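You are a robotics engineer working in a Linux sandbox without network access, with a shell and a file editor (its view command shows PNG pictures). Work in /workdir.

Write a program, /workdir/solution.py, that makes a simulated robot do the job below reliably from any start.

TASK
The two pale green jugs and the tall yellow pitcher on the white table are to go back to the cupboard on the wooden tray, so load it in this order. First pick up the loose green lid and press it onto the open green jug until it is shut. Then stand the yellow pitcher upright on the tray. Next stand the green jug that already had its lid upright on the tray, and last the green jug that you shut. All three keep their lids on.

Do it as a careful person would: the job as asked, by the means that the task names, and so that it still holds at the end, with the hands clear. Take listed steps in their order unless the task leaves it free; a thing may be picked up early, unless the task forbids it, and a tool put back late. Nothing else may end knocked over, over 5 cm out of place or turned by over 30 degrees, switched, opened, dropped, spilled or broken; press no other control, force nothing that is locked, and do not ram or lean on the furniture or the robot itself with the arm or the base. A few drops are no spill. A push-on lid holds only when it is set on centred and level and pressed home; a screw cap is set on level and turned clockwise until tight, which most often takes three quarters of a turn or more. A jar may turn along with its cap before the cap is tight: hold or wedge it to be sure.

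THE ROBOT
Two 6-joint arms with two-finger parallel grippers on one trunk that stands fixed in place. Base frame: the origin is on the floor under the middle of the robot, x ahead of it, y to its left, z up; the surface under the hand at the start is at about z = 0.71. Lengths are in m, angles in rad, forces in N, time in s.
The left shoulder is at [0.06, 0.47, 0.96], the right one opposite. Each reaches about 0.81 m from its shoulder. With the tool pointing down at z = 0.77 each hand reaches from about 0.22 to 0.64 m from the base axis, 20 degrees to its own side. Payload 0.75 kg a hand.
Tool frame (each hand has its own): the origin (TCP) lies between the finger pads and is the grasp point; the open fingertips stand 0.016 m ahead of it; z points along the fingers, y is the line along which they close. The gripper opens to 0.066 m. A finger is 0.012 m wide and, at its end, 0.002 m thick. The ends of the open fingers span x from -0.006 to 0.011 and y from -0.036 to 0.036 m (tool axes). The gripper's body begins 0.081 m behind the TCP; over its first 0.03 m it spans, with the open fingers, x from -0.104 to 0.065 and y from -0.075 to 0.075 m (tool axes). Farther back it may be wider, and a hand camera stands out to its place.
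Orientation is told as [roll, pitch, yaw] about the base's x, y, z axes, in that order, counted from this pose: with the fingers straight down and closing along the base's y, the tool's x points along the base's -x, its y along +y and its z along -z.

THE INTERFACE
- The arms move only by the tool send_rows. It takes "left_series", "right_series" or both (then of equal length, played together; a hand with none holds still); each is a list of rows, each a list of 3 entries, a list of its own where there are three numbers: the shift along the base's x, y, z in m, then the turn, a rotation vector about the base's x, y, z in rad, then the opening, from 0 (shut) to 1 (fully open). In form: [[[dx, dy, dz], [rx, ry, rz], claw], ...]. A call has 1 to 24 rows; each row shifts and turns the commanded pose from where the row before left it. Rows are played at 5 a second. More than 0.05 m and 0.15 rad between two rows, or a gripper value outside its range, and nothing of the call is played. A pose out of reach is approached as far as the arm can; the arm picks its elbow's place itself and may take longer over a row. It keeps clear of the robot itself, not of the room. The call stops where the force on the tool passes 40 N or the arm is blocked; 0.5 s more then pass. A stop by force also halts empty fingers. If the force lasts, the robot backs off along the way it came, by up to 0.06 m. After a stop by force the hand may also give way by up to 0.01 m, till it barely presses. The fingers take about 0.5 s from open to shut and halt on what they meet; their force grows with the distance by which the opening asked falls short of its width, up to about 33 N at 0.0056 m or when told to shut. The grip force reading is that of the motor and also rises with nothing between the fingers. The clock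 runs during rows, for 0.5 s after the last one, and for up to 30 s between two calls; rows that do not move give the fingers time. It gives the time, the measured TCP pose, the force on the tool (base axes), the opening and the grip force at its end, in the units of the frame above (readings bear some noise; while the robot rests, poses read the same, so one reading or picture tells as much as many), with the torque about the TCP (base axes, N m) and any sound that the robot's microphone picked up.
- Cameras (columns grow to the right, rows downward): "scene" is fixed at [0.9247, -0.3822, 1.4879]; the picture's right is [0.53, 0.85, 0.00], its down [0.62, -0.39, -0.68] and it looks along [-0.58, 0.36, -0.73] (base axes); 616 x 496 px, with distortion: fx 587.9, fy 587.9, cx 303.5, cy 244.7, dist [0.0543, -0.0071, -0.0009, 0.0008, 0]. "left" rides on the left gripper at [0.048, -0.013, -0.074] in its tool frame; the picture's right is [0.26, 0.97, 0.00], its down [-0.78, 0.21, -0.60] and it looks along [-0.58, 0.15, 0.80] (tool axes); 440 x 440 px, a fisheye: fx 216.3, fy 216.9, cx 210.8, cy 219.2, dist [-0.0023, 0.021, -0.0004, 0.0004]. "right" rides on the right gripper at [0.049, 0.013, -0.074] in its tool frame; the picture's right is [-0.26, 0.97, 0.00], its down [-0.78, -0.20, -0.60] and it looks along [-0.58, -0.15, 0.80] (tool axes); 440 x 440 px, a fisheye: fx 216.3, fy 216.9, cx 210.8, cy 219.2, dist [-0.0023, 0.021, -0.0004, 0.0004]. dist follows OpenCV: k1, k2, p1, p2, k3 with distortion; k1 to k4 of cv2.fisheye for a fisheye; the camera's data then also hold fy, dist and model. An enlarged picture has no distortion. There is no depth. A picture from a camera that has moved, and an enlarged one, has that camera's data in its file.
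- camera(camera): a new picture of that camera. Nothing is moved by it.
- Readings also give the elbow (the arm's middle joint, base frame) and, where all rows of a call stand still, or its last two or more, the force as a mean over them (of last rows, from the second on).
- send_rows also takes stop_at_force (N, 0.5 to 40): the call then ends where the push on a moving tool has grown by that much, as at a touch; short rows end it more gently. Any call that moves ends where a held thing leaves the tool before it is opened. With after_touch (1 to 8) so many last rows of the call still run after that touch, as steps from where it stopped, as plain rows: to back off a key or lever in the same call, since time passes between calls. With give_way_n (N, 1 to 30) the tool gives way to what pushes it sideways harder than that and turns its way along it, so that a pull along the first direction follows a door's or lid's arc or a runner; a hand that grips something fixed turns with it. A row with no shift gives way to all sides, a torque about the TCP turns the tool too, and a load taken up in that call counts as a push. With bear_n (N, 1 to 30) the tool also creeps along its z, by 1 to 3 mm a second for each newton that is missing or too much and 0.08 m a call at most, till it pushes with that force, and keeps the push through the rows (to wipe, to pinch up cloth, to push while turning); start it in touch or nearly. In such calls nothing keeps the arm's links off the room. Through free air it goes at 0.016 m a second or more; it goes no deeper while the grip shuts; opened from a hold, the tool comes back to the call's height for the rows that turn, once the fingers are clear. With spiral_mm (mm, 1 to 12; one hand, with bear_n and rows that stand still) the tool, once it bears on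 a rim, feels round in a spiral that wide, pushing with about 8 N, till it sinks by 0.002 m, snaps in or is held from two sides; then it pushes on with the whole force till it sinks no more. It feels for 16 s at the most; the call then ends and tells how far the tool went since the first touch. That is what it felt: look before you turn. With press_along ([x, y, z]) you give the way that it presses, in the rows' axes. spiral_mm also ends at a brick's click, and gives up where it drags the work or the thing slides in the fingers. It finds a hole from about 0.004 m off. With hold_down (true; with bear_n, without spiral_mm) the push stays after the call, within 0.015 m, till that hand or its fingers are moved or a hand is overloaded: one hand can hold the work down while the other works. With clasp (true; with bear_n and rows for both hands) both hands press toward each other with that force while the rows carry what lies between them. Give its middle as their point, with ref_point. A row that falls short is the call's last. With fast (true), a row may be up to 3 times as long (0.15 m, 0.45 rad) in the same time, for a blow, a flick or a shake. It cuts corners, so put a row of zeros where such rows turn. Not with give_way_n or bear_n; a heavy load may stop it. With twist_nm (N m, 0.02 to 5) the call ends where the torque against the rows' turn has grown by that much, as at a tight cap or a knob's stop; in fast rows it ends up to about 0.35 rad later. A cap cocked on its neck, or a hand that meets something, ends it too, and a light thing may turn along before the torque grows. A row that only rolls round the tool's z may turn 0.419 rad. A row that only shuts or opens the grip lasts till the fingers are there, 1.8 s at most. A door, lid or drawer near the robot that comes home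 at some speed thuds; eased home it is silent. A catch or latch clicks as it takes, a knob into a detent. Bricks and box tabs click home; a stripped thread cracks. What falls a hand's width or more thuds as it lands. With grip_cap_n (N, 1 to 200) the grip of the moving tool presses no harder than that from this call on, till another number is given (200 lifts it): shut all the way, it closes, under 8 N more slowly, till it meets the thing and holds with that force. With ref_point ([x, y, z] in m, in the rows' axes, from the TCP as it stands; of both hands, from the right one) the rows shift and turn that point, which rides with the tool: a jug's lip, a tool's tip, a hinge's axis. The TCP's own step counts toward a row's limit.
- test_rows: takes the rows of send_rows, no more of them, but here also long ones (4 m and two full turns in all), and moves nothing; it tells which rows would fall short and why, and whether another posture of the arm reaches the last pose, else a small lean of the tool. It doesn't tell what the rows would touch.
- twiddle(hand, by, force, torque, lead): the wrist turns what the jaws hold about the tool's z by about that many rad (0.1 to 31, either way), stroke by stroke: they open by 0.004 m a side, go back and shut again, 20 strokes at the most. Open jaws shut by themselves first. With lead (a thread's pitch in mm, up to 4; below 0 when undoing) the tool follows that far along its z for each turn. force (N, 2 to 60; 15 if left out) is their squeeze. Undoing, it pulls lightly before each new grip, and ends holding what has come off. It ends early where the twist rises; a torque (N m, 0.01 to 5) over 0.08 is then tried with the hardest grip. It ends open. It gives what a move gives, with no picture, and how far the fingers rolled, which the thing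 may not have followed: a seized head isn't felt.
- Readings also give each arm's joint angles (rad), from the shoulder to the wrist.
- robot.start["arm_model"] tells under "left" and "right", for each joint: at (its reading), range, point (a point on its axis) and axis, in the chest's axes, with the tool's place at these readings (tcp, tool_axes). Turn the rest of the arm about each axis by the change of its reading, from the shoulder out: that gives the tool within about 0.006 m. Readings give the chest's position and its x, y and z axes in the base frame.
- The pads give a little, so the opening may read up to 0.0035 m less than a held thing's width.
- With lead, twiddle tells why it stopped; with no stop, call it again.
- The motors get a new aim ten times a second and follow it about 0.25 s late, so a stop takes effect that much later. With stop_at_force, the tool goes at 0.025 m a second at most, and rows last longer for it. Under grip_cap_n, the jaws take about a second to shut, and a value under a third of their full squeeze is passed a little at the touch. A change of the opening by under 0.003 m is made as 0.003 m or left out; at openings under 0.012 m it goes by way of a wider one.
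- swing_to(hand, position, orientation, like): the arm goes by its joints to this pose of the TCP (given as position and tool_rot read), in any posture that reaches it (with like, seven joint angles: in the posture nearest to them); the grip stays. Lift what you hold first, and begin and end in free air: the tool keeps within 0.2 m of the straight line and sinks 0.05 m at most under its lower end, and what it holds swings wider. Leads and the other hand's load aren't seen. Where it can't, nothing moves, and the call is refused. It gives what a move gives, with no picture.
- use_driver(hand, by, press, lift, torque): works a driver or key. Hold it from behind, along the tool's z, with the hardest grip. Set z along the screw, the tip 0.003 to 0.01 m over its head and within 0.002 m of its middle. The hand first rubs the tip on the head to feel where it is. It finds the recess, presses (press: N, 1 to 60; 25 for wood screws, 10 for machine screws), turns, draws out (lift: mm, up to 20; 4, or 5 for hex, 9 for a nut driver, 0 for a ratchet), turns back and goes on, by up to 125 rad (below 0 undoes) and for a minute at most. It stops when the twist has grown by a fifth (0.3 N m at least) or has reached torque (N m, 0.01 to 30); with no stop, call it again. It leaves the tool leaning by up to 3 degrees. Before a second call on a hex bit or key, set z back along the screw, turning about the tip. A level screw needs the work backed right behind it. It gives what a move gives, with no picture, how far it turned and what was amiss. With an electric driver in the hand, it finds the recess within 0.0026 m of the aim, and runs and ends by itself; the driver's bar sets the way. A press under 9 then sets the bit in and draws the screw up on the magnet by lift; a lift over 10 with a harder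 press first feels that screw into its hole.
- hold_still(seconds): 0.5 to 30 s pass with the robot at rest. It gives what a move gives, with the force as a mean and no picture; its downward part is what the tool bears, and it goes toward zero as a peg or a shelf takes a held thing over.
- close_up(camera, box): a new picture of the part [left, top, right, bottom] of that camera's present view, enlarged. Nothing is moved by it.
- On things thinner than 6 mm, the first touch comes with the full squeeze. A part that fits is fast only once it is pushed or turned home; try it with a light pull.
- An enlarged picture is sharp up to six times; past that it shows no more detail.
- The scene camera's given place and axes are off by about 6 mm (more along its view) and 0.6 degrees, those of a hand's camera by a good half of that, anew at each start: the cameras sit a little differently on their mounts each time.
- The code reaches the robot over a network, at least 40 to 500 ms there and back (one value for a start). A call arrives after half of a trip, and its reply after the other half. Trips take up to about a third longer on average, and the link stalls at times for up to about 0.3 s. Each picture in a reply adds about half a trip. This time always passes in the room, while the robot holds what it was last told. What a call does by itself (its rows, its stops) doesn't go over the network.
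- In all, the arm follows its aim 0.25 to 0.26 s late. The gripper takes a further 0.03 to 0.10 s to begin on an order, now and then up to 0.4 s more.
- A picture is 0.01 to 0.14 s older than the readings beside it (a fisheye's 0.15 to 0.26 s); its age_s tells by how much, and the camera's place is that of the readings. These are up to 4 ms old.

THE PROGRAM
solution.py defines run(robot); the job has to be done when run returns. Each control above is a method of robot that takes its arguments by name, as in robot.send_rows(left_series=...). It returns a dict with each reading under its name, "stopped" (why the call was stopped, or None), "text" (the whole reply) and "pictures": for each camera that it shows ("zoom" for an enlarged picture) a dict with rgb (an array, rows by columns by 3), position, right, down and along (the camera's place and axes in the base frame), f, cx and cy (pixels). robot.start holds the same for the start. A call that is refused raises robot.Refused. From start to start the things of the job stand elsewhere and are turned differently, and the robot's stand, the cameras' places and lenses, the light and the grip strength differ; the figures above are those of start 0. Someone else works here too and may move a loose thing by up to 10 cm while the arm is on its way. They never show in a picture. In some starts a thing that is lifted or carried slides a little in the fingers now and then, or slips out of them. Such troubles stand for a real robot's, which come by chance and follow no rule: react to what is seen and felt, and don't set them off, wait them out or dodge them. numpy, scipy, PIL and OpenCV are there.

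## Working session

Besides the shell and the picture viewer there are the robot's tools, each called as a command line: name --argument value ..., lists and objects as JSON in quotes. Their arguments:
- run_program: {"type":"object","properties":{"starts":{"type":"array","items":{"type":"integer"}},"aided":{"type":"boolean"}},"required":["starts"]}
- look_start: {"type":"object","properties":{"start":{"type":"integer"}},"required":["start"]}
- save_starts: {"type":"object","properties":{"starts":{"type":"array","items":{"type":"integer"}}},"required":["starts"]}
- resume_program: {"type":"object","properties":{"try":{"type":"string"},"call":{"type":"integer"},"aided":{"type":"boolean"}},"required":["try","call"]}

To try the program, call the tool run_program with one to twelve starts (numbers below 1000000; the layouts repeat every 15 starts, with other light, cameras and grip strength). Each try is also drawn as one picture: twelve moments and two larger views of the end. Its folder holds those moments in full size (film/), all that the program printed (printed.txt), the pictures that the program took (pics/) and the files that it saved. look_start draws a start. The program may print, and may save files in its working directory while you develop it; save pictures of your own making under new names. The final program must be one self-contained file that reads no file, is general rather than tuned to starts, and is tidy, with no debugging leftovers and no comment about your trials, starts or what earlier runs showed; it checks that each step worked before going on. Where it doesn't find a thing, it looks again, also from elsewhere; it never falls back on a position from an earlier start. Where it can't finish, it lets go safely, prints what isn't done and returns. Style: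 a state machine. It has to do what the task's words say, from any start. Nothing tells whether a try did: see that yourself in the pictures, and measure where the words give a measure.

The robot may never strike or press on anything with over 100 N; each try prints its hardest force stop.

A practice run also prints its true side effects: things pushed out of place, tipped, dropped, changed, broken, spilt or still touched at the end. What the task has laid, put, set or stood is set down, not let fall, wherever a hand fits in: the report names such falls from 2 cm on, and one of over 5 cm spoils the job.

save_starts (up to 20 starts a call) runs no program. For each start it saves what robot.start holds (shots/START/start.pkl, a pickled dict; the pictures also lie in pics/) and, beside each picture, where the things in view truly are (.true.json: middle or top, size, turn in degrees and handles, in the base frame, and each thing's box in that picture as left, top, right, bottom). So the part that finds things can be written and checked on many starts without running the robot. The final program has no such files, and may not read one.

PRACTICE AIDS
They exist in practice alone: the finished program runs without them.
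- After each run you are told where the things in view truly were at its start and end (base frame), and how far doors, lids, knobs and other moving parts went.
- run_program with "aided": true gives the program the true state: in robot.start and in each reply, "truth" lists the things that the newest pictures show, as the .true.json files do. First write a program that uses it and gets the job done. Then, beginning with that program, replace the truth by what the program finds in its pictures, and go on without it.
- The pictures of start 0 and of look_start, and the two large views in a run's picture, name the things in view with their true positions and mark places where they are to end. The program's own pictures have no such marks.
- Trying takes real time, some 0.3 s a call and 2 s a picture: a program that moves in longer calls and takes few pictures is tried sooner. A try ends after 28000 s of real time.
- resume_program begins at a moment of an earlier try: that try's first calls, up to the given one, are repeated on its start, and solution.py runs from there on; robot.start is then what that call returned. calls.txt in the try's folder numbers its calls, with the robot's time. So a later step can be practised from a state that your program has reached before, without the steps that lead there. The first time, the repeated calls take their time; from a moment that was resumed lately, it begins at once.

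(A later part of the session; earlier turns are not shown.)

View /workdir/tmp/stop142857b.png

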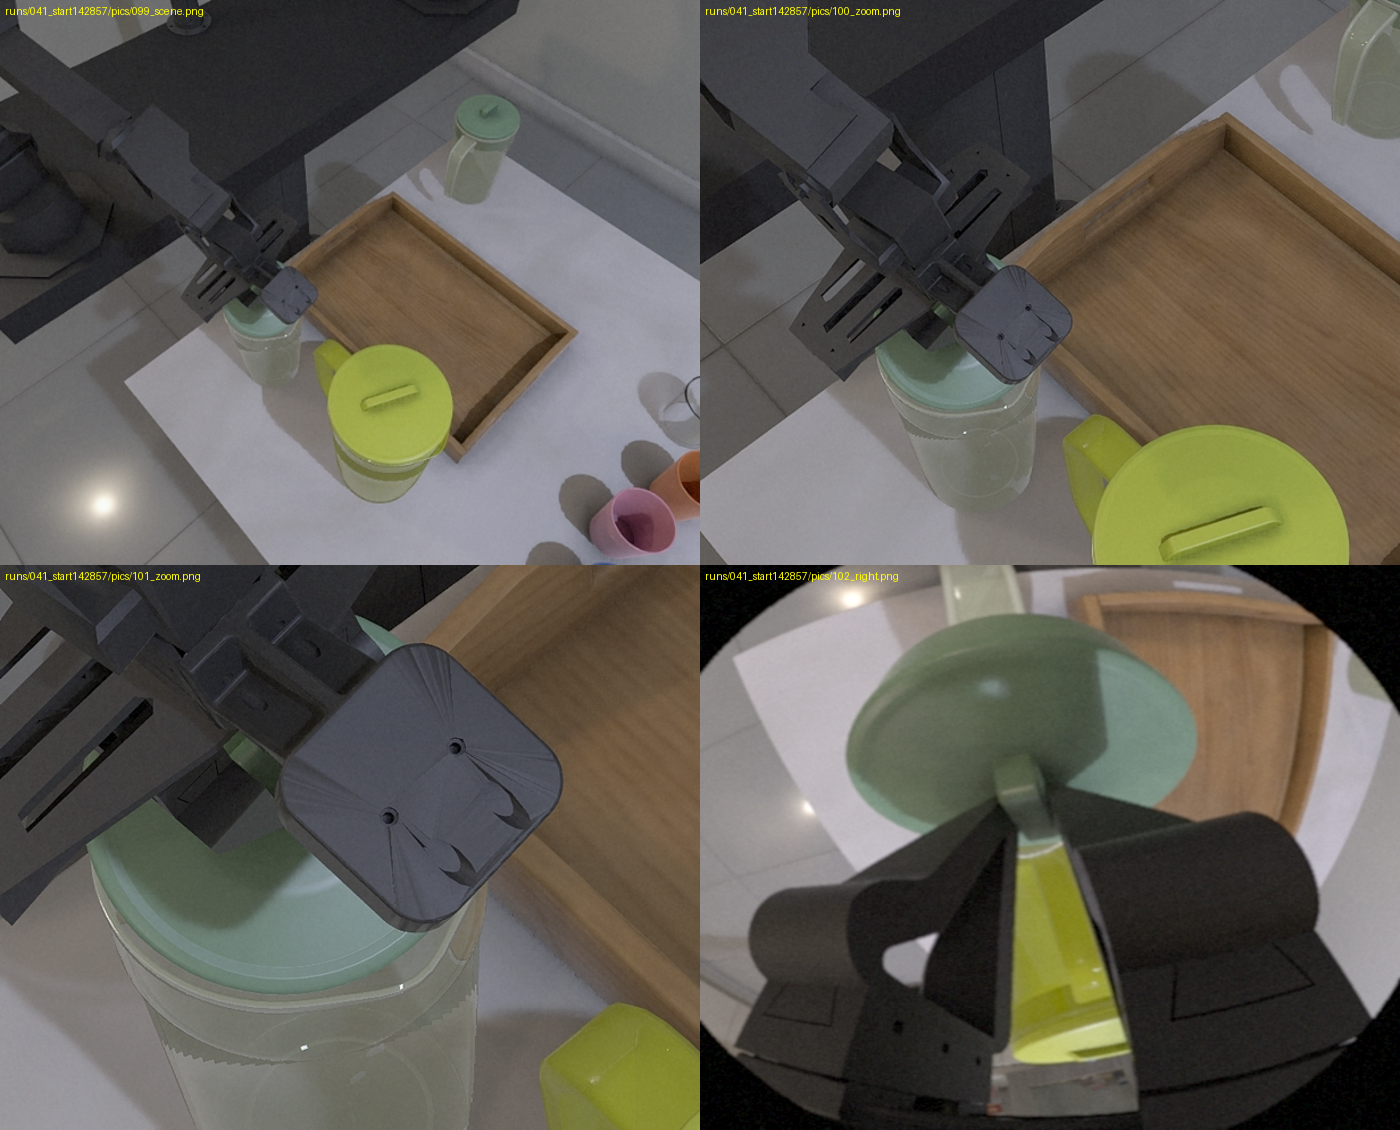

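```bash
cd /workdir; sed -n 326,380p solution.py; sed -n 684,975p solution.py
```

```text
class Part:
    """A convex piece of a thing, the colour cue that marks its outline, and whether it shows the thing's turn."""

    def __init__(self, vertices, cue, pointer=False):
        self.vertices = np.asarray(vertices, float)
        self.cue, self.pointer = cue, pointer


def lathe(*profile, count=60):
    a = np.linspace(0, 2 * np.pi, count, endpoint=False)
    return np.vstack([np.c_[r * np.cos(a), r * np.sin(a), np.full(count, z)] for r, z in profile])


def slab(half_width, *outline):
    return np.array([(x, y, z) for x, z in outline for y in (-half_width, half_width)])


def handle(cue, *sections):
    """Pieces between cross-sections, each given as half width, outer corner and inner corner."""
    return [Part(np.vstack([slab(*a), slab(*b)]), cue, True) for a, b in zip(sections, sections[1:])]


def green_lid(z):
    return Part(lathe((0.0517, z + 0.028), (0.0517, z + 0.034)), 'green')


TRAY_HALF = np.array([0.2, 0.14])
TRAY_FLOOR = 0.009
LID_SEAT = 0.147
JUG_RIM = 0.1726
RIB_MIDDLE, RIB_HALF = 0.045 * UP, np.array([0.017, 0.005, 0.007])
JUG = [Part(lathe((0.0388, 0), (0.0401, 0.008), (0.050, 0.165)), 'tint')] + handle(
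    'tint', (0.0104, (0.05, 0.169), (0.05, 0.154)), (0.0104, (0.0804, 0.169), (0.075, 0.154)),
    (0.0104, (0.097, 0.1535), (0.0872, 0.150)), (0.0104, (0.0972, 0.105), (0.0914, 0.105)),
    (0.0053, (0.091, 0.0587), (0.0841, 0.0587)))
SHAPES = {
    'tray': [Part(np.vstack([slab(0.138, (-0.199, 0), (0.199, 0)), slab(0.14, (-0.2, 0.0434), (0.2, 0.0434))]), 'wood')]
    + [Part(np.vstack([slab(0.14, (0.2 * s, 0.0434), (0.189 * s, 0.0434)),
                       slab(0.065, (0.2 * s, 0.062), (0.189 * s, 0.062))]), 'wood') for s in (-1, 1)],
    'lid': [green_lid(0), Part(lathe((0.0488, 0), (0.0495, 0.028)), 'green'),
            Part(RIB_MIDDLE + RIB_HALF * list(product((-1, 1), repeat=3)), 'shade', True)],
    'open jug': [Part(lathe((0.0522, JUG_RIM)), 'rim')] + JUG,
    'shut jug': [green_lid(LID_SEAT)] + JUG,
    'pitcher': [Part(lathe((0.0687, 0.232), (0.0687, 0.238), (0.066, 0.2417)), 'yellow'),
                Part(lathe((0.048, 0), (0.0548, 0.008), (0.0682, 0.228)), 'yellow'),
                Part([(-0.077, 0, 0.231), (-0.062, 0.028, 0.231), (-0.062, -0.028, 0.231), (-0.064, 0, 0.19)],
                     'yellow')]
    + handle('yellow', (0.0102, (0.064, 0.2236), (0.064, 0.2105)), (0.0102, (0.1006, 0.2236), (0.095, 0.2105)),
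             (0.0102, (0.1188, 0.207), (0.107, 0.203)), (0.0102, (0.113, 0.115), (0.1045, 0.115)),
             (0.0102, (0.0888, 0.0678), (0.0833, 0.0693)), (0.0102, (0.058, 0.0505), (0.058, 0.0541))),
}
DISCS = {'lid': (0.0517, 0.033), 'open jug': (0.0522, JUG_RIM), 'shut jug': (0.0517, LID_SEAT + 0.032),
         'pitcher': (0.0687, 0.236)}  # radius and height of the round top



# ---------------------------------------------------------------- keeping track of the things

NAMES = {'pitcher': 'pitcher', 'tray': 'tray', 'lid': 'lid', 'lidded jug': 'shut jug', 'open jug': 'open jug'}
VESSELS = ['pitcher', 'lidded jug', 'open jug']  # in the order of loading
BLOCKS = ['scene', 'left', 'right', 'left lens', 'right lens', *NAMES]
SURE = 0.55  # share of an outline that has to lie on clear edges
STRAY = 0.1  # how far a thing that is missed may have been moved


def block(name):
    return slice(6 * BLOCKS.index(name), 6 * BLOCKS.index(name) + 6)


def standing(shift, spin):
    """Standard deviations for a thing that stands upright on a known surface."""
    return np.array([shift, shift, 2e-4, 1e-3, 1e-3, spin])


class Thing:
    """A thing's shape and rough pose: in the base frame, or in the tool frame of the hand that carries it."""

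    def __init__(self, shape, anchor, carrier=None):
        self.shape, self.anchor, self.carrier = shape, anchor, carrier
        self.confirmed = self.turn_known = True
        self.turn_votes = 0
        self.stray = 0.0  # how far from this pose it may be

    def miss(self):
        """Notes that the thing is not where it was, but probably near there."""
        self.confirmed, self.stray = False, STRAY


class World:
    """A Kalman filter over the things' poses, the joints' offsets and the cameras' mounting errors."""

    def __init__(self, link, arms):
        self.arms = arms
        self.shapes = dict(NAMES)
        self.things = {}
        self.focus = None  # the thing whose turn is checked anew in every picture
        self.strikes = dict.fromkeys(NAMES, 0)
        self.ruled_out = {}
        self.set_down = set()
        self.state = np.zeros(6 * len(BLOCKS))
        self.cov = np.diag(np.r_[[0.008] * 3, [0.011] * 3, [0.035] * 12, ([0.004] * 3 + [0.006] * 3) * 2,
                                 np.ones(6 * len(NAMES))] ** 2)
        pictures = link.robot.start['pictures']
        self.mounts = {s: arm.read_pose.inverse() @ View(pictures[s]).given for s, arm in arms.items()}
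        self.last_joints = {s: arm.joints for s, arm in arms.items()}

    def put(self, name, pose, sigma, carrier=None):
        known = self.things[name].turn_known if name in self.things else True
        self.things[name] = Thing(self.shapes[name], pose, carrier)
        self.things[name].turn_known = known
        at = block(name)
        self.state[at] = self.cov[at] = self.cov[:, at] = 0
        self.cov[at, at] = np.diag(sigma ** 2)

    def stand(self, name, sigma):
        """Takes a thing to stand upright on the surface under it."""
        pose = self.pose(name)
        self.put(name, Pose.upright(*pose.p[:2], self.floor(*pose.p[:2]), pose.yaw), sigma)

    def loaded(self, name):
        """Whether a vessel that the robot has set down is seen to stand well inside the tray."""
        in_sight = name in VESSELS and name in self.things and self.things[name].confirmed
        return in_sight and name in self.set_down and self.in_tray(self.pose(name).p, 0.04)

    def unclear(self):
        """The things whose place or turn is in doubt. The turn of a loaded vessel is only worth a few looks."""
        clear = [name for name, thing in self.things.items()
                 if thing.confirmed and (thing.turn_known or self.loaded(name) and self.strikes[name] > 2)]
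        return [name for name in self.shapes if name not in clear]

    def strike(self, name):
        """Counts a look that left a thing in doubt. Every fifth rules its place out as a false sighting, or back in."""
        self.strikes[name] += 1
        if self.strikes[name] % 5 == 0:
            self.ruled_out[name] = [self.pose(name).p] if name in self.things else []
            self.things.pop(name, None)

    def shut_jug(self):
        """From now on the loose lid is a part of the jug that was open."""
        del self.shapes['lid'], self.things['lid']
        self.shapes['open jug'] = self.things['open jug'].shape = 'shut jug'
        self.loosen('open jug', standing(0.003, 0.05))

    def loosen(self, name, sigma):
        self.cov[block(name), block(name)] += np.diag(np.square(sigma))

    def tool(self, side, state=None, view=None):
        """The true pose of a tool; a picture from its camera tells its reading at that moment."""
        arm = self.arms[side]
        offsets = (self.state if state is None else state)[..., block(side)]
        read = view.given @ self.mounts[side].inverse() if view and view.side == side else arm.read_pose
        q = np.delete(arm.reading('joint angles'), 2)
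        return forward(side, q + offsets) @ forward(side, q).inverse() @ read

    def camera(self, view, state):
        if view.side is None:
            return view.given.nudged(state[..., block('scene')])
        return self.tool(view.side, state, view) @ self.mounts[view.side].nudged(state[..., block(f'{view.side} lens')])

    def pose(self, name, state=None, view=None):
        state = self.state if state is None else state
        if name == 'fingers':
            return self.tool(view.side, state, view)
        thing, error = self.things[name], state[..., block(name)]
        if thing.carrier:
            return self.tool(thing.carrier, state, view) @ Pose().nudged(error) @ thing.anchor
        return thing.anchor.nudged(error)

    def grip(self, name):
        """The pose of a carried thing in the tool frame."""
        return Pose().nudged(self.state[block(name)]) @ self.things[name].anchor

    def in_tray(self, point, margin=0.0):
        """Whether a point lies over the tray, that far inside its edge."""
        return 'tray' in self.things and np.all(np.abs(self.pose('tray').inverse()(point)[:2]) < TRAY_HALF - margin)

    def floor(self, x, y):
        """The height of the surface at a place: the tray's floor or the table."""
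        return TABLE_Z + TRAY_FLOOR * self.in_tray(np.array([x, y, TABLE_Z]))

    def stage(self, view, state):
        """Sets the view's camera and what hides things from it, and returns the scene for this state."""
        view.camera = self.camera(view, state)
        scene = {}
        for name, thing in self.things.items():
            parts = [part for part in SHAPES[thing.shape] if thing.turn_known or not part.pointer]
            scene[name] = parts, self.pose(name, state, view)
        balls = [arm_balls(s, arm.joints, arm.opening) for s, arm in self.arms.items() if s != view.side]
        view.balls = np.vstack([b[0] for b in balls]), np.concatenate([b[1] for b in balls])
        if view.side:
            tool, opening = self.tool(view.side, state, view), self.arms[view.side].opening
            view.screens = [tool(part.vertices) for part in fingers(opening, True)]
            if opening > FULL_OPENING - 0.001:
                scene['fingers'] = fingers(opening), tool
        return scene

    def fit(self, view, names):
        """The state and covariance after matching the outlines of these things, and the support for each."""
        state, prior = self.state, np.linalg.inv(self.cov)
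        information = prior
        for share in (1, 0.75, 0.5, 0.3, 0.15, 0.05):
            scene = self.stage(view, state)
            probes = state + 1e-6 * np.eye(len(state))
            by_camera = self.camera(view, probes).offset_from(view.camera).T / 1e-6
            by_thing = {n: self.pose(n, probes, view).offset_from(scene[n][1]).T / 1e-6 for n in names if n in scene}

            def terms(outline, pose, match):
                points, miss, slope, sigma = edge_misses(view, outline, pose, match)
                rows = np.c_[slope, np.cross(points - pose.p, slope)] @ by_thing[outline.name] \
                    - np.c_[slope, np.cross(points - view.camera.p, slope)] @ by_camera
                return rows, miss, sigma

            matches, found = [], outlines(view, scene, names)
            for outline in (o for o in found if len(o.points)):
                pose = scene[outline.name][1]
                rows = terms(outline, pose, match_edges(view, outline, pose, 1))[0]
                doubt = np.sqrt(np.median(np.sum(rows @ self.cov * rows, 1)))
                reach = int(3 + share * min(3 * doubt, 30))
                matches.append((outline, reach, match_edges(view, outline, pose, reach)))
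            for narrowing in (1, 0.5, 0.25):
                view.camera = self.camera(view, state)
                poses = {n: self.pose(n, state, view) for n in by_thing}
                information, gradient, hits = prior.copy(), prior @ (state - self.state), {}
                for outline, reach, match in matches:
                    rows, miss, sigma = terms(outline, poses[outline.name], match)
                    weight = (match[2] / (1 + (miss / (narrowing * reach + sigma)) ** 2) / sigma) ** 2
                    weight *= min(1, 25 / len(miss))
                    # A whole outline may look a little too large or shifted; such errors do not average out.
                    common = np.c_[0.7 * sigma, 0.25 * match[1]]
                    spread = np.diag(1 / (weight + 1e-9)) + common @ common.T
                    weighted = np.linalg.solve(spread, rows).T
                    information += weighted @ rows
                    gradient += weighted @ miss
                    hits[outline] = np.sum(np.minimum(match[2] / 0.6, 1) * (np.abs(miss) < 0.5 + 2 * sigma))
                state = state - np.linalg.solve(information, gradient)
        return state, np.linalg.inv(information), {o.name: support(o.name, found, hits) for o in hits}

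    def adopt(self, state, cov):
        self.state, self.cov = state, (cov + cov.T) / 2
        for side, arm in self.arms.items():
            arm.offsets = state[block(side)]

    def absorb(self, view, trusted=()):
        """Learns from a picture. Returns the things that it confirms, where they were or near there.

        It casts no doubt on the trusted things."""
        for side, arm in self.arms.items():
            self.loosen(side, np.full(6, 0.0003 + 0.003 * np.sqrt(min(1, norm(arm.joints - self.last_joints[side])))))
            self.last_joints[side] = arm.joints
        self.loosen('scene', np.full(6, 3e-4))
        for name, thing in self.things.items():
            self.loosen(name, [0.001] * 3 + [0.01] * 3 if thing.carrier else [3e-4, 3e-4, 0, 0, 0, 0.005])
        names = [*self.things, 'fingers']
        state, cov, votes = self.fit(view, names)
        missed = [n for n, (share, size) in votes.items() if share < SURE]
        if missed:
            state, cov, _ = self.fit(view, [n for n in names if n not in missed])
        self.adopt(state, cov)
        seen = {n for n, (share, size) in votes.items() if share >= SURE and size >= 0.3}
        for name in self.shapes:
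            thing, (share, size) = self.things.get(name), votes.get(name, (1, 0))
            if name not in {*seen, *trusted} and (not thing or thing.stray or share < SURE and size >= 0.25):
                if self.trace_slide(view, name) if thing and thing.carrier else self.search(view, name):
                    seen.add(name)
                elif thing and not thing.carrier and share < (0.15 if view.side else 0.4) and size >= 0.5:
                    thing.miss()
            if name in seen:
                thing = self.things[name]
                thing.confirmed, thing.stray = True, 0.0
                if not thing.carrier and (name == self.focus or not thing.turn_known):
                    self.find_turn(view, name)
        return seen

    def trace_slide(self, view, name):
        """Looks for a carried thing that has slid in the fingers."""
        cov = self.cov.copy()
        self.loosen(name, [0.012] * 3 + [0.15] * 3)
        state, wider_cov, votes = self.fit(view, [name])
        found = votes.get(name, (0, 0))[0] >= SURE + 0.1
        self.adopt(*((state, wider_cov) if found else (self.state, cov)))
        return found

    def search(self, view, name):
        """Looks for a thing all over the picture, or near its last place if it has one."""
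        shape, before = self.shapes[name], self.things.get(name)
        last = self.pose(name) if before else None
        others = [self.pose(n).p for n, t in self.things.items() if n not in (name, 'tray') and not t.carrier]

        def allowed(ground):
            free = np.all([norm((ground - p)[..., :2]) > 0.085 for p in others], 0)
            return free & (norm((ground - last.p)[..., :2]) < 0.06 + STRAY) if before else free

        self.stage(view, self.state)
        if name == 'tray':
            places = [place for place in [tray_candidate(view)] if place]
        else:
            places = [(*xy, last.yaw if before else 0) for xy in disc_candidates(view, shape, TABLE_Z + 0.004, allowed)]
        least_share, least_size = {'wood': (0.6, 0.55), 'green': (0.8, 0.4)}.get(SHAPES[shape][0].cue, (0.6, 0.4))
        saved, options = (self.state.copy(), self.cov.copy()), []
        for x, y, yaw in places:
            z = TABLE_Z if name == 'tray' else self.floor(x, y)
            self.put(name, Pose.upright(x, y, z, yaw), standing(0.012, 0.06))
            self.things[name].turn_known = name == 'tray'
            state, cov, votes = self.fit(view, [name])
            share, size = votes.get(name, (0, 0))
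            fresh = all(norm(self.pose(name, state).p - p) > 0.03 for p in self.ruled_out.get(name, []))
            if fresh and share >= least_share and size >= least_size:
                options.append((share + 0.2 * size, self.things[name], state, cov))
        self.state, self.cov = saved
        self.things.pop(name, None)
        if options:
            _, self.things[name], state, cov = max(options, key=lambda option: option[0])
            self.adopt(state, cov)
        elif before:
            self.things[name] = before
        return bool(options)

    def find_turn(self, view, name):
        """Gathers votes for the direction of a handle or rib and settles on one that stands out."""
        thing = self.things[name]
        scores, period, lead = (rib_scores, np.pi, 0.15) if name == 'lid' else (handle_scores, 2 * np.pi, 0.03)
        yaws = np.linspace(0, period, 90, endpoint=False)
        scene = self.stage(view, self.state)
        pose = scene[name][1]
        scene[name] = SHAPES[thing.shape], pose
        thing.turn_votes = (0 if thing.turn_known else thing.turn_votes) + scores(view, scene, name, yaws)
        best = np.argmax(thing.turn_votes)
        rival = thing.turn_votes[np.abs(wrap(yaws - yaws[best], period)) > 0.5].max()
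        if thing.turn_votes[best] > max(rival, 0) + lead:
            thing.anchor = Pose(thing.anchor.p, rot_z(wrap(yaws[best] - pose.yaw, period)) @ thing.anchor.R)
            thing.turn_known = True
            self.loosen(name, standing(0, 0.06))
            self.adopt(*self.fit(view, [name])[:2])


def support(name, found, hits):
    """The share of a thing's visible outline that lies on clear edges, and the share of it that is in view."""
    hit, shown, hidden = np.sum([np.array([hits.get(o, 0), len(o.points), o.hidden])
                                 * (0.3 if o.part.cue in ('tint', 'shade') else 1) for o in found if o.name == name], 0)
    return hit / shown, shown / (shown + hidden)


# ---------------------------------------------------------------- planning
# Obstacles are upright solids: a rectangle rounded off by a radius that changes with height.
# Rows: x, y, half length, half width, radius below, radius above, bottom, top. A handle comes last.

JUG_SOLIDS = [(0, 0, 0, 0, 0.041, 0.054, 0, 0.184), (0, 0, 0, 0, 0.018, 0.018, 0.18, 0.2),
```

```bash
cd /workdir; ls dev; cat dev/b.sh dev/bi.sh dev/final.sh dev/st.sh; cat dev/rp.py; wc -l dev/*.py
```

```text
an1.py
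an2.py
an3.py
an4.py
an5.py
b.sh
bi.sh
cam.py
common.py
data.py
e1.py
e2.py
e3.py
e4.py
e5.py
e6.py
ed.py
fa.py
fa2.py
final.sh
fing.py
fing2.py
first.py
fr.py
fs.py
fs2.py
geo.py
gh.py
gh2.py
kin.py
lab.py
mk.sh
mont.py
mv.py
mv2.py
mv3.py
mvd.py
oj.py
oj2.py
p0_doc.py
p1_base.py
p1_old.py
p2_arm.py
p3_shapes.py
p4_see.py
p5_world.py
p6_plan.py
p7_job.py
pl.py
pl2.py
pl3.py
pl4.py
pl5.py
probe1.py
probe2.py
probe3.py
probe4.py
probe5.py
probe6.py
probe7.py
rb.py
rb2.py
rb3.py
rb4.py
rb5.py
rb6.py
rb7.py
rect.py
replay.py
rp.py
see0.py
shapes0.py
sl.py
sl2.py
sm.py
st.sh
t1.py
t2.py
t3.py
t_dbg.py
t_faults.py
t_inj.py
t_log.py
tc.py
tc2.py
tc3.py
tc4.py
tg.py
ti.py
tr.py
ty.py
ty2.py
um.py
wd.py
#!/bin/bash
cd /workdir; dev/mk.sh ${1:-1500} p1_base.py p2_arm.py p3_shapes.py p4_see.py p5_world.py p6_plan.py p7_job.py t_dbg.py
#!/bin/bash
# practice build with faults from dev/t_faults.py
cd /workdir; dev/mk.sh ${1:-2400} p1_base.py p2_arm.py p3_shapes.py p4_see.py p5_world.py p6_plan.py p7_job.py t_dbg.py t_faults.py t_inj.py
#!/bin/bash
cd /workdir; ( cat dev/p0_doc.py; for f in dev/p1_base.py dev/p[2-7]_*.py; do cat $f; [ $f != dev/p7_job.py ] && echo; done ) > ${1:-solution.py}; python3 -m py_compile ${1:-solution.py} && echo built
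#!/bin/bash
# state sequences that differ from the plain one
N="STA SUR CHO STU REA TAK LIF BRI INS PRE REL CHO STU REA TAK LIF CAR LOW REL CHO STU REA TAK LIF CAR LOW REL CHO STU REA TAK LIF CAR LOW REL CHO SUR CHO LEA "
for d in /workdir/runs/$1_start*; do q="$(grep '^[A-Z]' $d/log.txt | awk '{printf "%s ", substr($1,1,3)}')"; [ "$q" == "$N" ] && q=plain
echo "${d##*start}: $(grep -c '^  o' $d/log.txt) pics, snap $(grep -c snap $d/log.txt), $(grep descend $d/log.txt | awk '{printf "%s/%s ",$3,$5}') $q $(grep '^[a-z]' $d/log.txt | tr '\n' ';')"; done
# restores logged moments
from lab import *
use('p1_base.py','p2_arm.py','p3_shapes.py','p4_see.py','p5_world.py','p6_plan.py','p7_job.py')
class FakeRobot:
    def __init__(s,start): s.start=start
def load(d): return pickle.load(open('/workdir/runs/'+d+'/log.pkl','rb'))
def picture(s):
    p=dict(s['pic']); p['rgb']=cv2.imdecode(p['rgb'],1); return p
def restore(s):
    link=Link(FakeRobot(s['readings'])); arms={k:Arm(link,k) for k in MIRROR}
    w=World.__new__(World); w.link,w.arms=link,arms; w.shapes=dict(s['shapes']); w.things={}; w.focus=s.get('focus'); w.strikes=dict.fromkeys(NAMES,0); w.ruled_out={}; w.set_down=set()
    for n,t in s['things'].items():
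        th=Thing(t['shape'],None); th.__dict__.update(t); th.anchor=Pose(*t['anchor']); w.things[n]=th
    w.mounts={k:Pose(*m) for k,m in s['mounts'].items()}; w.last_joints=dict(s['last']); w.adopt(s['state'].copy(),s['cov'].copy())
    return w,View(picture(s),s['side'])
Pose.tilt=property(lambda s:np.arccos(np.clip(s.R[...,2,2],-1,1)))
def true_pose(w,name,truth):
    kind={'tray':'wooden tray','lid':'jug lid','pitcher':'pitcher'}.get(name,'jug'); p=w.pose(name); best=None
    for t in truth:
        if t['name']!=kind: continue
        y=np.radians(t['yaw']-(0 if name=='tray' else 90)); c=np.array(t['centre'],float)
        c[:2]-={'pitcher':0.021,'jug':0.0195}.get(kind,0)*np.array([np.cos(y),np.sin(y)]); c[2]-={'pitcher':0.116,'jug':0.0865,'jug lid':0.026,'wooden tray':0.031}[kind]
        if norm(c-p.p)<0.13 and(best is None or norm(c-p.p)<norm(best[0]-p.p)): best=(c,y,t.get('tilt',0))
    return best
def overlay(w,v,gain=1.5,scale=1,balls=False):
    sc=w.stage(v,w.state); im=cv2.resize(np.clip(v.rgb*gain,0,255).astype(np.uint8),None,fx=scale,fy=scale,interpolation=cv2.INTER_CUBIC)
    for o in outlines(v,sc,list(sc)):
        for p in v.project(sc[o.name][1](o.points)): cv2.circle(im,tuple(np.round(((p+.5)*scale-.5)*16).astype(int)),12,(255,0,0) if o.part.cue!='tint' else (0,0,255),-1,cv2.LINE_AA,4)
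    if balls:
        for c,r in zip(*v.balls): cv2.circle(im,tuple(np.round(v.project(c)*scale).astype(int)),int(r*v.focal[0]/norm(c-v.camera.p)*scale),(0,200,255),1,cv2.LINE_AA)
    return im
def line(w,seen,truth):
    o=[]
    for n in w.things:
        t=true_pose(w,n,truth); p=w.pose(n); s=('+' if n in seen else '-')+{'lidded jug':'J','open jug':'O','lid':'L','tray':'T','pitcher':'P'}[n]+('' if w.things[n].turn_known else '?')
        if t is not None and (n in seen or w.things[n].carrier):
            d=(p.p-t[0])*1000; s+='(%.1f %.1f%s %.0f)'%(d[0],d[1],' z%.1f t%.1f/%.1f'%(d[2],np.degrees(p.tilt),t[2]) if w.things[n].carrier else '',np.degrees(wrap(p.yaw-t[1],np.pi if n in('lid','tray') else 2*np.pi)))
        o.append(s)
    return ' '.join(o)
    21 dev/an1.py
    29 dev/an2.py
    37 dev/an3.py
    26 dev/an4.py
    10 dev/an5.py
    21 dev/cam.py
    17 dev/common.py
    21 dev/data.py
     8 dev/e1.py
    17 dev/e2.py
    27 dev/e3.py
    28 dev/e4.py
    14 dev/e5.py
    16 dev/e6.py
     8 dev/ed.py
     7 dev/fa.py
    14 dev/fa2.py
    15 dev/fing.py
    44 dev/fing2.py
     5 dev/first.py
    20 dev/fr.py
     6 dev/fs.py
    16 dev/fs2.py
    48 dev/geo.py
    21 dev/gh.py
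    11 dev/gh2.py
   103 dev/kin.py
    18 dev/lab.py
    14 dev/mont.py
    18 dev/mv.py
    11 dev/mv2.py
    10 dev/mv3.py
    22 dev/mvd.py
    16 dev/oj.py
    20 dev/oj2.py
     6 dev/p0_doc.py
   111 dev/p1_base.py
    79 dev/p1_old.py
   202 dev/p2_arm.py
    83 dev/p3_shapes.py
   277 dev/p4_see.py
   285 dev/p5_world.py
   326 dev/p6_plan.py
   458 dev/p7_job.py
    46 dev/pl.py
    14 dev/pl2.py
    16 dev/pl3.py
    11 dev/pl4.py
    15 dev/pl5.py
    13 dev/probe1.py
    21 dev/probe2.py
    31 dev/probe3.py
    38 dev/probe4.py
    42 dev/probe5.py
    18 dev/probe6.py
    10 dev/probe7.py
    13 dev/rb.py
    27 dev/rb2.py
    21 dev/rb3.py
    19 dev/rb4.py
    26 dev/rb5.py
     7 dev/rb6.py
    11 dev/rb7.py
    18 dev/rect.py
    23 dev/replay.py
    39 dev/rp.py
   204 dev/see0.py
    44 dev/shapes0.py
    26 dev/sl.py
    19 dev/sl2.py
    26 dev/sm.py
    28 dev/t1.py
    18 dev/t2.py
    17 dev/t3.py
    74 dev/t_dbg.py
    11 dev/t_faults.py
    65 dev/t_inj.py
     9 dev/t_log.py
    19 dev/tc.py
     8 dev/tc2.py
    17 dev/tc3.py
    24 dev/tc4.py
    20 dev/tg.py
     8 dev/ti.py
    18 dev/tr.py
    17 dev/ty.py
     8 dev/ty2.py
    17 dev/um.py
     4 dev/wd.py
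  3746 total
```

```bash
cd /workdir; cat dev/t_dbg.py dev/t_faults.py dev/t_inj.py dev/mk.sh; ls runs/*/log.txt | cut -d/ -f2 | cut -d_ -f1 | uniq -c | tr '\n' ' '
```

```text
# ---- practice-only logging
import pickle, copy, time, os
np.set_printoptions(suppress=True,linewidth=200,precision=4)
T0=time.time(); SNAPS=[]; TRACE=[]; CUR={'state':'start','n':0,'truth':[],'pic':None}
_call=Link.call
def _logged(self,control,**a):
    if time.time()-T0>WATCH-30: raise KeyboardInterrupt('practice watchdog')
    o=_call(self,control,**a); CUR['n']+=1
    if o.get('truth') is not None and control in('camera','close_up'): CUR['truth']=o['truth']
    if control in('camera','close_up'): CUR['pic']=list(o['pictures'].values())[0]
    else:
        job=CUR.get('job'); arm=job.arm if job else None
        if arm: TRACE.append(dict(n=CUR['n'],state=CUR['state'],t=o['time'],side=arm.side,q=arm.joints,cmd=arm.command.copy(),tool=job.tool.p,f=arm.reading('force'),w=arm.opening,heard=o.get('heard'),stopped=o['stopped'],off=arm.offsets.copy()))
        if o.get('heard'): print('   heard',o['heard'],'call',CUR['n'],'t',o['time'])
    return o
Link.call=_logged
Pose.tilt=property(lambda s:np.arccos(np.clip(s.R[...,2,2],-1,1)))
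def true_pose(w,name):
    kind={'tray':'wooden tray','lid':'jug lid','pitcher':'pitcher'}.get(name,'jug'); p=w.pose(name); best=None
    for t in CUR['truth']:
        if t['name']!=kind: continue
        y=np.radians(t['yaw']-(0 if name=='tray' else 90)); c=np.array(t['centre'],float)
        c[:2]-={'pitcher':0.021,'jug':0.0195}.get(kind,0)*np.array([np.cos(y),np.sin(y)]); c[2]-={'pitcher':0.116,'jug':0.0865,'jug lid':0.026,'wooden tray':0.031}[kind]
        if norm(c-p.p)<0.13 and(best is None or norm(c-p.p)<norm(best[0]-p.p)): best=(c,y,t.get('tilt',0))
    return best
def overlay(w,v,gain=1.5):
    sc=w.stage(v,w.state); im=np.clip(CUR['pic']['rgb']*gain,0,255).astype(np.uint8).copy()
    for o in outlines(v,sc,list(sc)):
        for p in v.project(sc[o.name][1](o.points)): cv2.circle(im,tuple(np.round(p*16).astype(int)),12,(255,0,0) if o.part.cue!='tint' else (0,0,255),-1,cv2.LINE_AA,4)
    return im
def snapshot(w):
    return dict(state=w.state.copy(),cov=w.cov.copy(),shapes=dict(w.shapes),things={n:dict(t.__dict__,anchor=(t.anchor.p.copy(),t.anchor.R.copy())) for n,t in w.things.items()},
      readings={k:v for k,v in w.arms['left'].link.readings.items() if k not in('pictures','truth','text','arm_model')},focus=w.focus,last=copy.deepcopy(w.last_joints),mounts={s:(m.p.copy(),m.R.copy()) for s,m in w.mounts.items()})
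_absorb=World.absorb
def _abs(self,view,trusted=()):
    snap=snapshot(self); t0=time.process_time(); seen=_absorb(self,view,trusted); k=len(SNAPS)
    pic=dict(CUR['pic']); pic['rgb']=cv2.imencode('.png',pic['rgb'])[1]
    SNAPS.append(dict(snap,pic=pic,side=view.side,truth=CUR['truth'],step=CUR['state'],seen=seen))
    cv2.imwrite('o%03d.jpg'%k,overlay(self,view)[...,::-1])
    o=[]
    for n in self.things:
        t=true_pose(self,n); p=self.pose(n); s=('+' if n in seen else '-')+{'lidded jug':'J','open jug':'O','lid':'L','tray':'T','pitcher':'P'}[n]+('' if self.things[n].turn_known else '?')
        if t is not None and (n in seen or self.things[n].carrier):
            d=(p.p-t[0])*1000; s+='(%.1f %.1f%s %.0f)'%(d[0],d[1],' z%.1f t%.1f/%.1f'%(d[2],np.degrees(p.tilt),t[2]) if self.things[n].carrier else '',np.degrees(wrap(p.yaw-t[1],np.pi if n in('lid','tray') else 2*np.pi)))
        o.append(s)
    print('  o%03d %s %.1fs'%(k,view.side or 'scene',time.process_time()-t0),' '.join(o))
    return seen
World.absorb=_abs
def _wrap(name):
    f=getattr(Job,name)
    def g(self):
        CUR['state']=name; CUR['job']=self; print('%s %s call %d t %.0f'%(name.upper(),self.name,CUR['n'],self.link.readings['time']),'w %.4f'%self.arm.opening if self.arm else '')
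        return f(self)
    setattr(Job,name,g)
for _s in State:
    if _s is not State.DONE: _wrap(_s.value)
_cg=Job.choose_grasp
def _cg2(self):
    g=_cg(self); print('   grasp',g.side,g.bend,'lean %.0f'%np.degrees(np.arccos(-g.hold.R[2,2])),'U' if g.hold.R[2,0]>0 else 'd','skew %.0f'%np.degrees((g.hold@g.grip).yaw),'rib' if norm(g.hold.p[:2])<.05 else 'handle','v %.1f'%g.value); return g
Job.choose_grasp=_cg2
_desc=Job.descend
def _desc2(self,*a):
    lag=self.arm.lag; r=_desc(self,*a); print('   descend below %.1f strain %.1f'%(r*1000,self.arm.strain(lag)*1000)); return r
Job.descend=_desc2
_run=run
def run(robot):
    import sys,io,traceback
    out=sys.stdout; sys.stdout=buf=open('log.txt','w',buffering=1)
    try: _run(robot)
    except BaseException: traceback.print_exc(file=buf)
    finally:
        sys.stdout=out; buf.close(); pickle.dump((SNAPS,TRACE),open('log.pkl','wb'))
        L=open('log.txt').read().splitlines(); print('\n'.join([l for l in L if l[:1].islower() or l.startswith(('Not','Trace'))][-8:]))
def mv(state,step,things,by,blind=0): return dict(kind='move',state=state,step=step,things=things.split(','),by=by,blind=blind)
def sl(state,step,open_,**k): return dict(kind='slip',state=state,step=step,open=open_,**k)
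far=lambda s:dict(kind='far',side=s)
st=lambda k:dict(kind='stretch',k=k)
stall=lambda state,step,rows=8:dict(kind='stall',state=state,step=step,rows=rows)
INJ={
3002:[mv('bring','lid','open jug',(-0.05,-0.06,0.3)),mv('take','pitcher','pitcher',(0.05,-0.04,0.0)),mv('lower','open jug','lidded jug',(-0.04,-0.03,0.0))],
3017:[stall('bring','lid'),stall('carry','pitcher'),stall('reach','lidded jug'),stall('carry','open jug')],
3015:[stall('study','lid'),stall('lift','lid',3),stall('carry','lidded jug'),stall('release','pitcher',4),mv('release','open jug','lidded jug,pitcher',(0.03,-0.03,0.0))],
3022:[mv('take','open jug','lidded jug',(0.04,0.03,0.0)),mv('take','lidded jug','pitcher',(0.04,0.03,0.0))],
}

# ---- practice-only fault injection
import re as _re
_m=_re.search(r'start(\d+)',os.getcwd()); FAULTS=[dict(f) for f in INJ.get(int(_m.group(1)),[])] if _m else []
BLIND=[0]
def _wrap2(name):
    f=getattr(Job,name)
    def g(self):
        CUR['sends']=0
        for x in FAULTS:
            if x['kind']=='move' and not x.get('done') and x['state']==name and x['step']==self.name:
                x['done']=1; step=np.array([*x['by'][:2],0,0,0,x['by'][2]]); print('   INJECT',x)
                for n in x['things']: self.world.things[n].anchor=self.world.things[n].anchor.nudged(step)
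                BLIND[0]=x.get('blind',0)
        return f(self)
    setattr(Job,name,g)
for _s in State:
    if _s is not State.DONE: _wrap2(_s.value)
_obs=Job.observe
def _obs2(self,*a):
    if BLIND[0]: BLIND[0]-=1; print('   blind'); return True
    return _obs(self,*a)
Job.observe=_obs2
_send=Arm.send
def _send2(self,rows):
    CUR['sends']=CUR.get('sends',0)+1; job=CUR.get('job')
    for x in FAULTS:
        if x['kind']=='slip' and not x.get('done') and x['state']==CUR['state'] and x['step']==job.name and (len(rows)>=x['rows'] if 'rows' in x else CUR['sends']==x['send']):
            x['done']=1; print('   INJECT',x,len(rows)); k=int(len(rows)*x.get('at',0.6)); z=[0,0,0]
            if 'cap' in x:
                _send(self,rows[:k]+[[z,z,0]]); key=self.side+'_series'
                print('   weak',self.link.call('send_rows',grip_cap_n=x['cap'],**{key:[[z,z,0]]*x.get('long',2)})['stopped'],self.opening)
                self.link.call('send_rows',grip_cap_n=200,**{key:[[z,z,0]]*3})
            else: _send(self,rows[:k]+[[z,z,0]]+[[z,z,x['open']/FULL_OPENING]]*x.get('long',2)+[[z,z,0]]*3)
            print('   width after slip',self.opening)
            if self.opening<0.002:
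                self.swing(self.joints); raise Setback('injected: the thing left the tool')
            return _send(self,rows[k:])
    for x in FAULTS:
        if x['kind']=='stall' and not x.get('done') and x['state']==CUR['state'] and x['step']==job.name and len(rows)>=x['rows']:
            x['done']=1; print('   INJECT',x,len(rows)); _send(self,rows[:int(len(rows)*0.5)]); self.swing(self.joints); raise Stall('injected stall')
    return _send(self,rows)
Arm.send=_send2
_bd=Arm.bear_down
def _bd2(self,f):
    for x in FAULTS:
        if x['kind']=='soft' and x['n']>0: x['n']-=1; return
    return _bd(self,f)
Arm.bear_down=_bd2
_hg=Planner.handle_grasps
Planner.handle_grasps=lambda self,name: [] if any(x['kind']=='rib' and x['step']==name for x in FAULTS) else _hg(self,name)
_lt=Planner.lid_turn
def _lt2(self,side,grip):
    if any(x['kind']=='far' and x['side']==side for x in FAULTS): return 0,1,-np.inf
    return _lt(self,side,grip)
Planner.lid_turn=_lt2
_comf=comfort
def comfort(q):
    c=_comf(q)
    return c+12*np.nan_to_num(np.maximum(STRETCHED-q[...,2].min(-1),0))*next((x['k'] for x in FAULTS if x['kind']=='stretch'),0)
_fol=Arm.follow
def _fol2(self,path,step=0.06,resumes=3):
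    if resumes<3: print('   RESUME',resumes,np.round(self.joints,2),len(path))
    return _fol(self,path,step,resumes)
Arm.follow=_fol2
#!/bin/bash
# usage: mk.sh seconds files...
cd /workdir; w=$1; shift
( echo "WATCH=$w"; cat dev/wd.py; for f in "$@"; do cat dev/$f; echo; done ) > solution.py
python3 -m py_compile solution.py && echo built
      1 014       8 015       9 016       8 018      12 019       4 020       8 021       2 022      12 023       8 024       3 025       3 026       3 029       6 030       4 031       6 032       4 033       1 036      12 037      12 038 
```

```bash
cd /workdir; for f in runs/0[23]*/log.txt; do n=$(awk '/^INSERT/{f=1} /^PRESS/{f=0} f&&/descend/{c++} END{print c+0}' $f); if [ $n -gt 1 ]; then echo "$f $n"; fi; done; echo total $(ls runs/0[23]*/log.txt | wc -l); sed -n 415,600p solution.py
```

```text
runs/022_start3004/log.txt 3
runs/023_start439177/log.txt 4
runs/026_start3010/log.txt 2
runs/032_start3022/log.txt 2
runs/037_start5007/log.txt 2
runs/037_start5012/log.txt 2
runs/038_start271516/log.txt 2
total 88
    'shade': ((0.3, 0.4, 0.3), 0.12, 0.0008),
    'dark': ((-0.3, -0.4, -0.3), 0.35, 0.0006),
}
PALE = 3.5  # the tint of a jug's wall stays under this; lids and the pitcher lie above it


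class View:
    """A picture with its camera; side names the hand that carries the camera, if any."""

    def __init__(self, picture, side=None):
        self.rgb = cv2.GaussianBlur(picture['rgb'].astype(np.float32), (0, 0), 0.6)
        u, _, vt = np.linalg.svd(np.array([picture[k] for k in ('right', 'down', 'along')], float).T)
        self.given = self.camera = Pose(picture['position'], u @ vt)
        self.side = side
        self.focal = np.array([picture['f'], picture.get('fy', picture['f'])])
        self.centre = np.array([picture['cx'], picture['cy']])
        self.fisheye = picture.get('model') == 'fisheye'
        self.dist = picture.get('dist')
        self.size = np.array(self.rgb.shape[1::-1])
        self.screens = []
        self.balls = np.zeros((0, 3)), np.zeros(0)

    def project(self, points):
        """Pixels of points; those out of sight land far outside the picture."""
        q = self.camera.inverse()(points)
        if self.fisheye:
            radius = norm(q[..., :2]) + 1e-12
            angle = np.arctan2(radius, q[..., 2])
            bent = angle * np.polyval([*self.dist[::-1], 1], angle ** 2)
            xy = q[..., :2] * (np.where(angle < 1.05, bent, 10 * angle) / radius)[..., None]
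        else:
            xy = q[..., :2] / np.maximum(q[..., 2:], 1e-4)
            if self.dist is not None:
                k1, k2, p1, p2, k3 = self.dist
                x, y = np.moveaxis(np.clip(xy, -1.5, 1.5), -1, 0)
                r2 = x * x + y * y
                gain = 1 + r2 * (k1 + r2 * (k2 + r2 * k3))
                xy = np.stack([x * gain + 2 * p1 * x * y + p2 * (r2 + 2 * x * x),
                               y * gain + 2 * p2 * x * y + p1 * (r2 + 2 * y * y)], -1)
        return xy * self.focal + self.centre

    def shows(self, pixels, margin=4):
        return np.all((pixels >= margin) & (pixels <= self.size - 1 - margin), axis=-1)

    def behind_robot(self, points):
        """Which points the robot's own fingers (screens) or links (balls) hide."""
        rays = unit(points - self.camera.p)
        centres, radii = self.balls[0] - self.camera.p, self.balls[1]
        along = rays @ centres.T
        hidden = ((along > 0) & (along < norm(points - self.camera.p)[:, None])
                  & (norm(centres) ** 2 - along ** 2 < radii ** 2)).any(1)
        for vertices in self.screens:
            hidden |= (rays @ silhouette(vertices, self.camera.p)[1].T).min(1) > -0.03
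        return hidden

    def colours(self, pixels):
        flat = np.clip(pixels, -5, 2000).astype(np.float32).reshape(len(pixels), -1, 2)
        out = cv2.remap(self.rgb, flat, None, cv2.INTER_LINEAR, borderMode=cv2.BORDER_REPLICATE)
        return out.reshape(pixels.shape[:-1] + (3,))


def logs(colours):
    return np.log(colours + 8.0)


def cue_value(log_colours, cue):
    return log_colours @ (np.array(CUES[cue][0], np.float32) / CUES[cue][1])


def edge_score(cue, inner, middle, outer):
    """How much three log colours across a line look like the outline of that cue (0 to 1)."""
    if cue == 'rim':  # a bright line against a dark ground, the end of a faint tint against a light one
        rises = cue_value(middle - inner, cue), cue_value(middle - outer, cue)
        pale = np.maximum(cue_value(inner, 'tint'), cue_value(middle, 'tint')) < PALE
        tinge = cue_value(middle - outer, 'tint') * pale
        step = np.maximum(0.7 * np.minimum(*rises) + 0.3 * np.maximum(*rises), 1.6 * tinge)
    else:
        step = cue_value(inner - outer, cue)
    return 1 - 1 / (1 + (step if cue == 'shade' else np.maximum(step, 0)) ** 2)


def silhouette(vertices, eye):
    """Indices of a convex part's outline as seen from eye, and the inward normals of its sight cone."""
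    rays = unit(vertices - eye)
    axis = unit(rays.mean(0))
    side = unit(np.cross(axis, [0.3, 0.9, 0.1]))
    flat = np.c_[rays @ side, rays @ np.cross(axis, side)] / np.maximum(rays @ axis, 0.02)[:, None]
    ring = cv2.convexHull((flat * 1000).astype(np.float32), returnPoints=False)[:, 0]
    walls = unit(np.cross(rays[ring], rays[np.roll(ring, -1)]))
    return ring, walls * np.sign(np.sum(walls @ axis))


class Outline:
    """Sample points (in the thing's frame) on the visible outline of one part, and how many more are hidden."""

    def __init__(self, name, part, points, inward, hidden):
        self.name, self.part, self.points, self.inward, self.hidden = name, part, points, inward, hidden


def outlines(view, scene, wanted, gap=1.0):
    """The outlines of the wanted things in a scene, which maps names to (parts, pose).

    Points within gap pixels of something that hides them are left out."""
    eye = view.camera.p
    cones = []
    for name, (parts, pose) in scene.items():
        for part in parts:
            vertices = pose(part.vertices)
            cones.append((name, part, vertices, *silhouette(vertices, eye)))
    found = []
    for index, (name, part, vertices, ring, walls) in enumerate(cones):
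        if name not in wanted:
            continue
        a, b = vertices[ring], vertices[np.roll(ring, -1)]
        along = np.r_[0, np.cumsum(norm(unit(a - eye) - unit(b - eye)) * view.focal[0])]
        spacing = np.clip(4.0, along[-1] / 160, along[-1] / 12)
        at = np.arange(spacing / 2, along[-1], spacing)
        edge = np.searchsorted(along, at) - 1
        points = a[edge] + (b[edge] - a[edge]) * ((at - along[edge]) / np.diff(along)[edge])[:, None]
        local = scene[name][1].inverse()(points)
        rays = unit(points - eye)
        own = np.ones(len(points), bool)
        free = view.shows(view.project(points))
        if part.cue == 'dark':
            own &= local[:, 2] > -0.032  # only the blades have straight edges
        else:
            free &= ~view.behind_robot(points)
        if part.cue == 'rim':
            own &= local[:, 0] > -0.038  # the spout breaks the circle
        for other_index, (other_name, other, other_vertices, _, other_walls) in enumerate(cones):
            if other_index == index or part.cue == 'dark':
                continue
            yields = other_name == name and other.pointer and other_index > index  # a shared edge counts once
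            depth = ((rays * view.focal[0] - 2 * yields * walls[edge]) @ other_walls.T).min(1)
            blends = other.cue == part.cue or part.cue == 'tint'
            if other_name == name:
                own &= ~(blends & (depth > (-1 if other.pointer else -gap)))
            elif other.cue != 'dark':
                nearer = norm(other_vertices.mean(0) - eye) < norm(points - eye)
                free &= ~((blends | nearer & (other.cue not in ('wood', 'rim'))) & (depth > -gap))
        keep = own & free
        if own.any():
            found.append(Outline(name, part, local[keep], walls[edge[keep]], np.sum(own & ~free)))
    return found


def edge_profiles(view, outline, pose, reach):
    """Edge scores and colours on short lines that cross the outline from inside to outside."""
    cue = outline.part.cue
    points = pose(outline.points)
    pixels = view.project(points)
    tangent = unit(view.project(points + 1e-5 * unit(np.cross(outline.inward, points - view.camera.p))) - pixels)
    normal = tangent[:, ::-1] * [1, -1]
    normal *= -np.sign(np.sum(normal * (view.project(points + 1e-5 * outline.inward) - pixels), 1))[:, None]
    gap = max(2, int(round(0.002 * view.focal[0] / np.median(norm(points - view.camera.p))))) if cue == 'rim' else 2
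    steps = np.arange(-reach - gap - 1, reach + gap + 2)
    colours = view.colours(pixels[:, None, None] + steps[:, None, None] * normal[:, None, None]
                           + np.array([-1.6, 0, 1.6])[:, None] * tangent[:, None, None]).mean(2)
    value = logs(colours)
    value = value[:, :-2] / 4 + value[:, 1:-1] / 2 + value[:, 2:] / 4
    score = edge_score(cue, value[:, :-2 * gap], value[:, gap:-gap], value[:, 2 * gap:])
    return pixels, normal, score, colours[:, gap + 1:-gap - 1]


def match_edges(view, outline, pose, reach):
    """For each outline point: the picture's nearest clear edge, its normal, and its score."""
    pixels, normal, score, colours = edge_profiles(view, outline, pose, reach + 4)
    steps = np.arange(-reach - 4, reach + 5)
    rows = np.arange(len(pixels))
    best = 4 + np.argmax((score * np.exp(-0.5 * (steps / (1.5 * reach)) ** 2))[:, 4:-4], 1)
    near = rows[:, None], best[:, None] + np.arange(-4, 5)
    if outline.part.cue in ('rim', 'shade'):
        mass = score[near] ** 2 + 1e-9
        offset = mass @ np.arange(-4, 5) / mass.sum(1)
    else:
        inner, outer = colours[near][:, :2].mean(1), colours[near][:, -2:].mean(1)
        mix = np.einsum('nkc,nc->nk', colours[near] - outer[:, None], inner - outer)
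        offset = np.clip(mix[:, 1:-1] / (norm(inner - outer)[:, None] ** 2 + 1), -0.1, 1.1).sum(1) - 3.5
    return pixels + normal * (steps[best] + offset)[:, None], normal, score[rows, best]


def edge_misses(view, outline, pose, match):
    """The points, their misses in pixels, the misses' slopes by a shift of each point, and the expected miss."""
    target, normal, _ = match
    points = pose(outline.points)
    pixels = view.project(points + 1e-5 * np.eye(4, 3, -1)[:, None])
```

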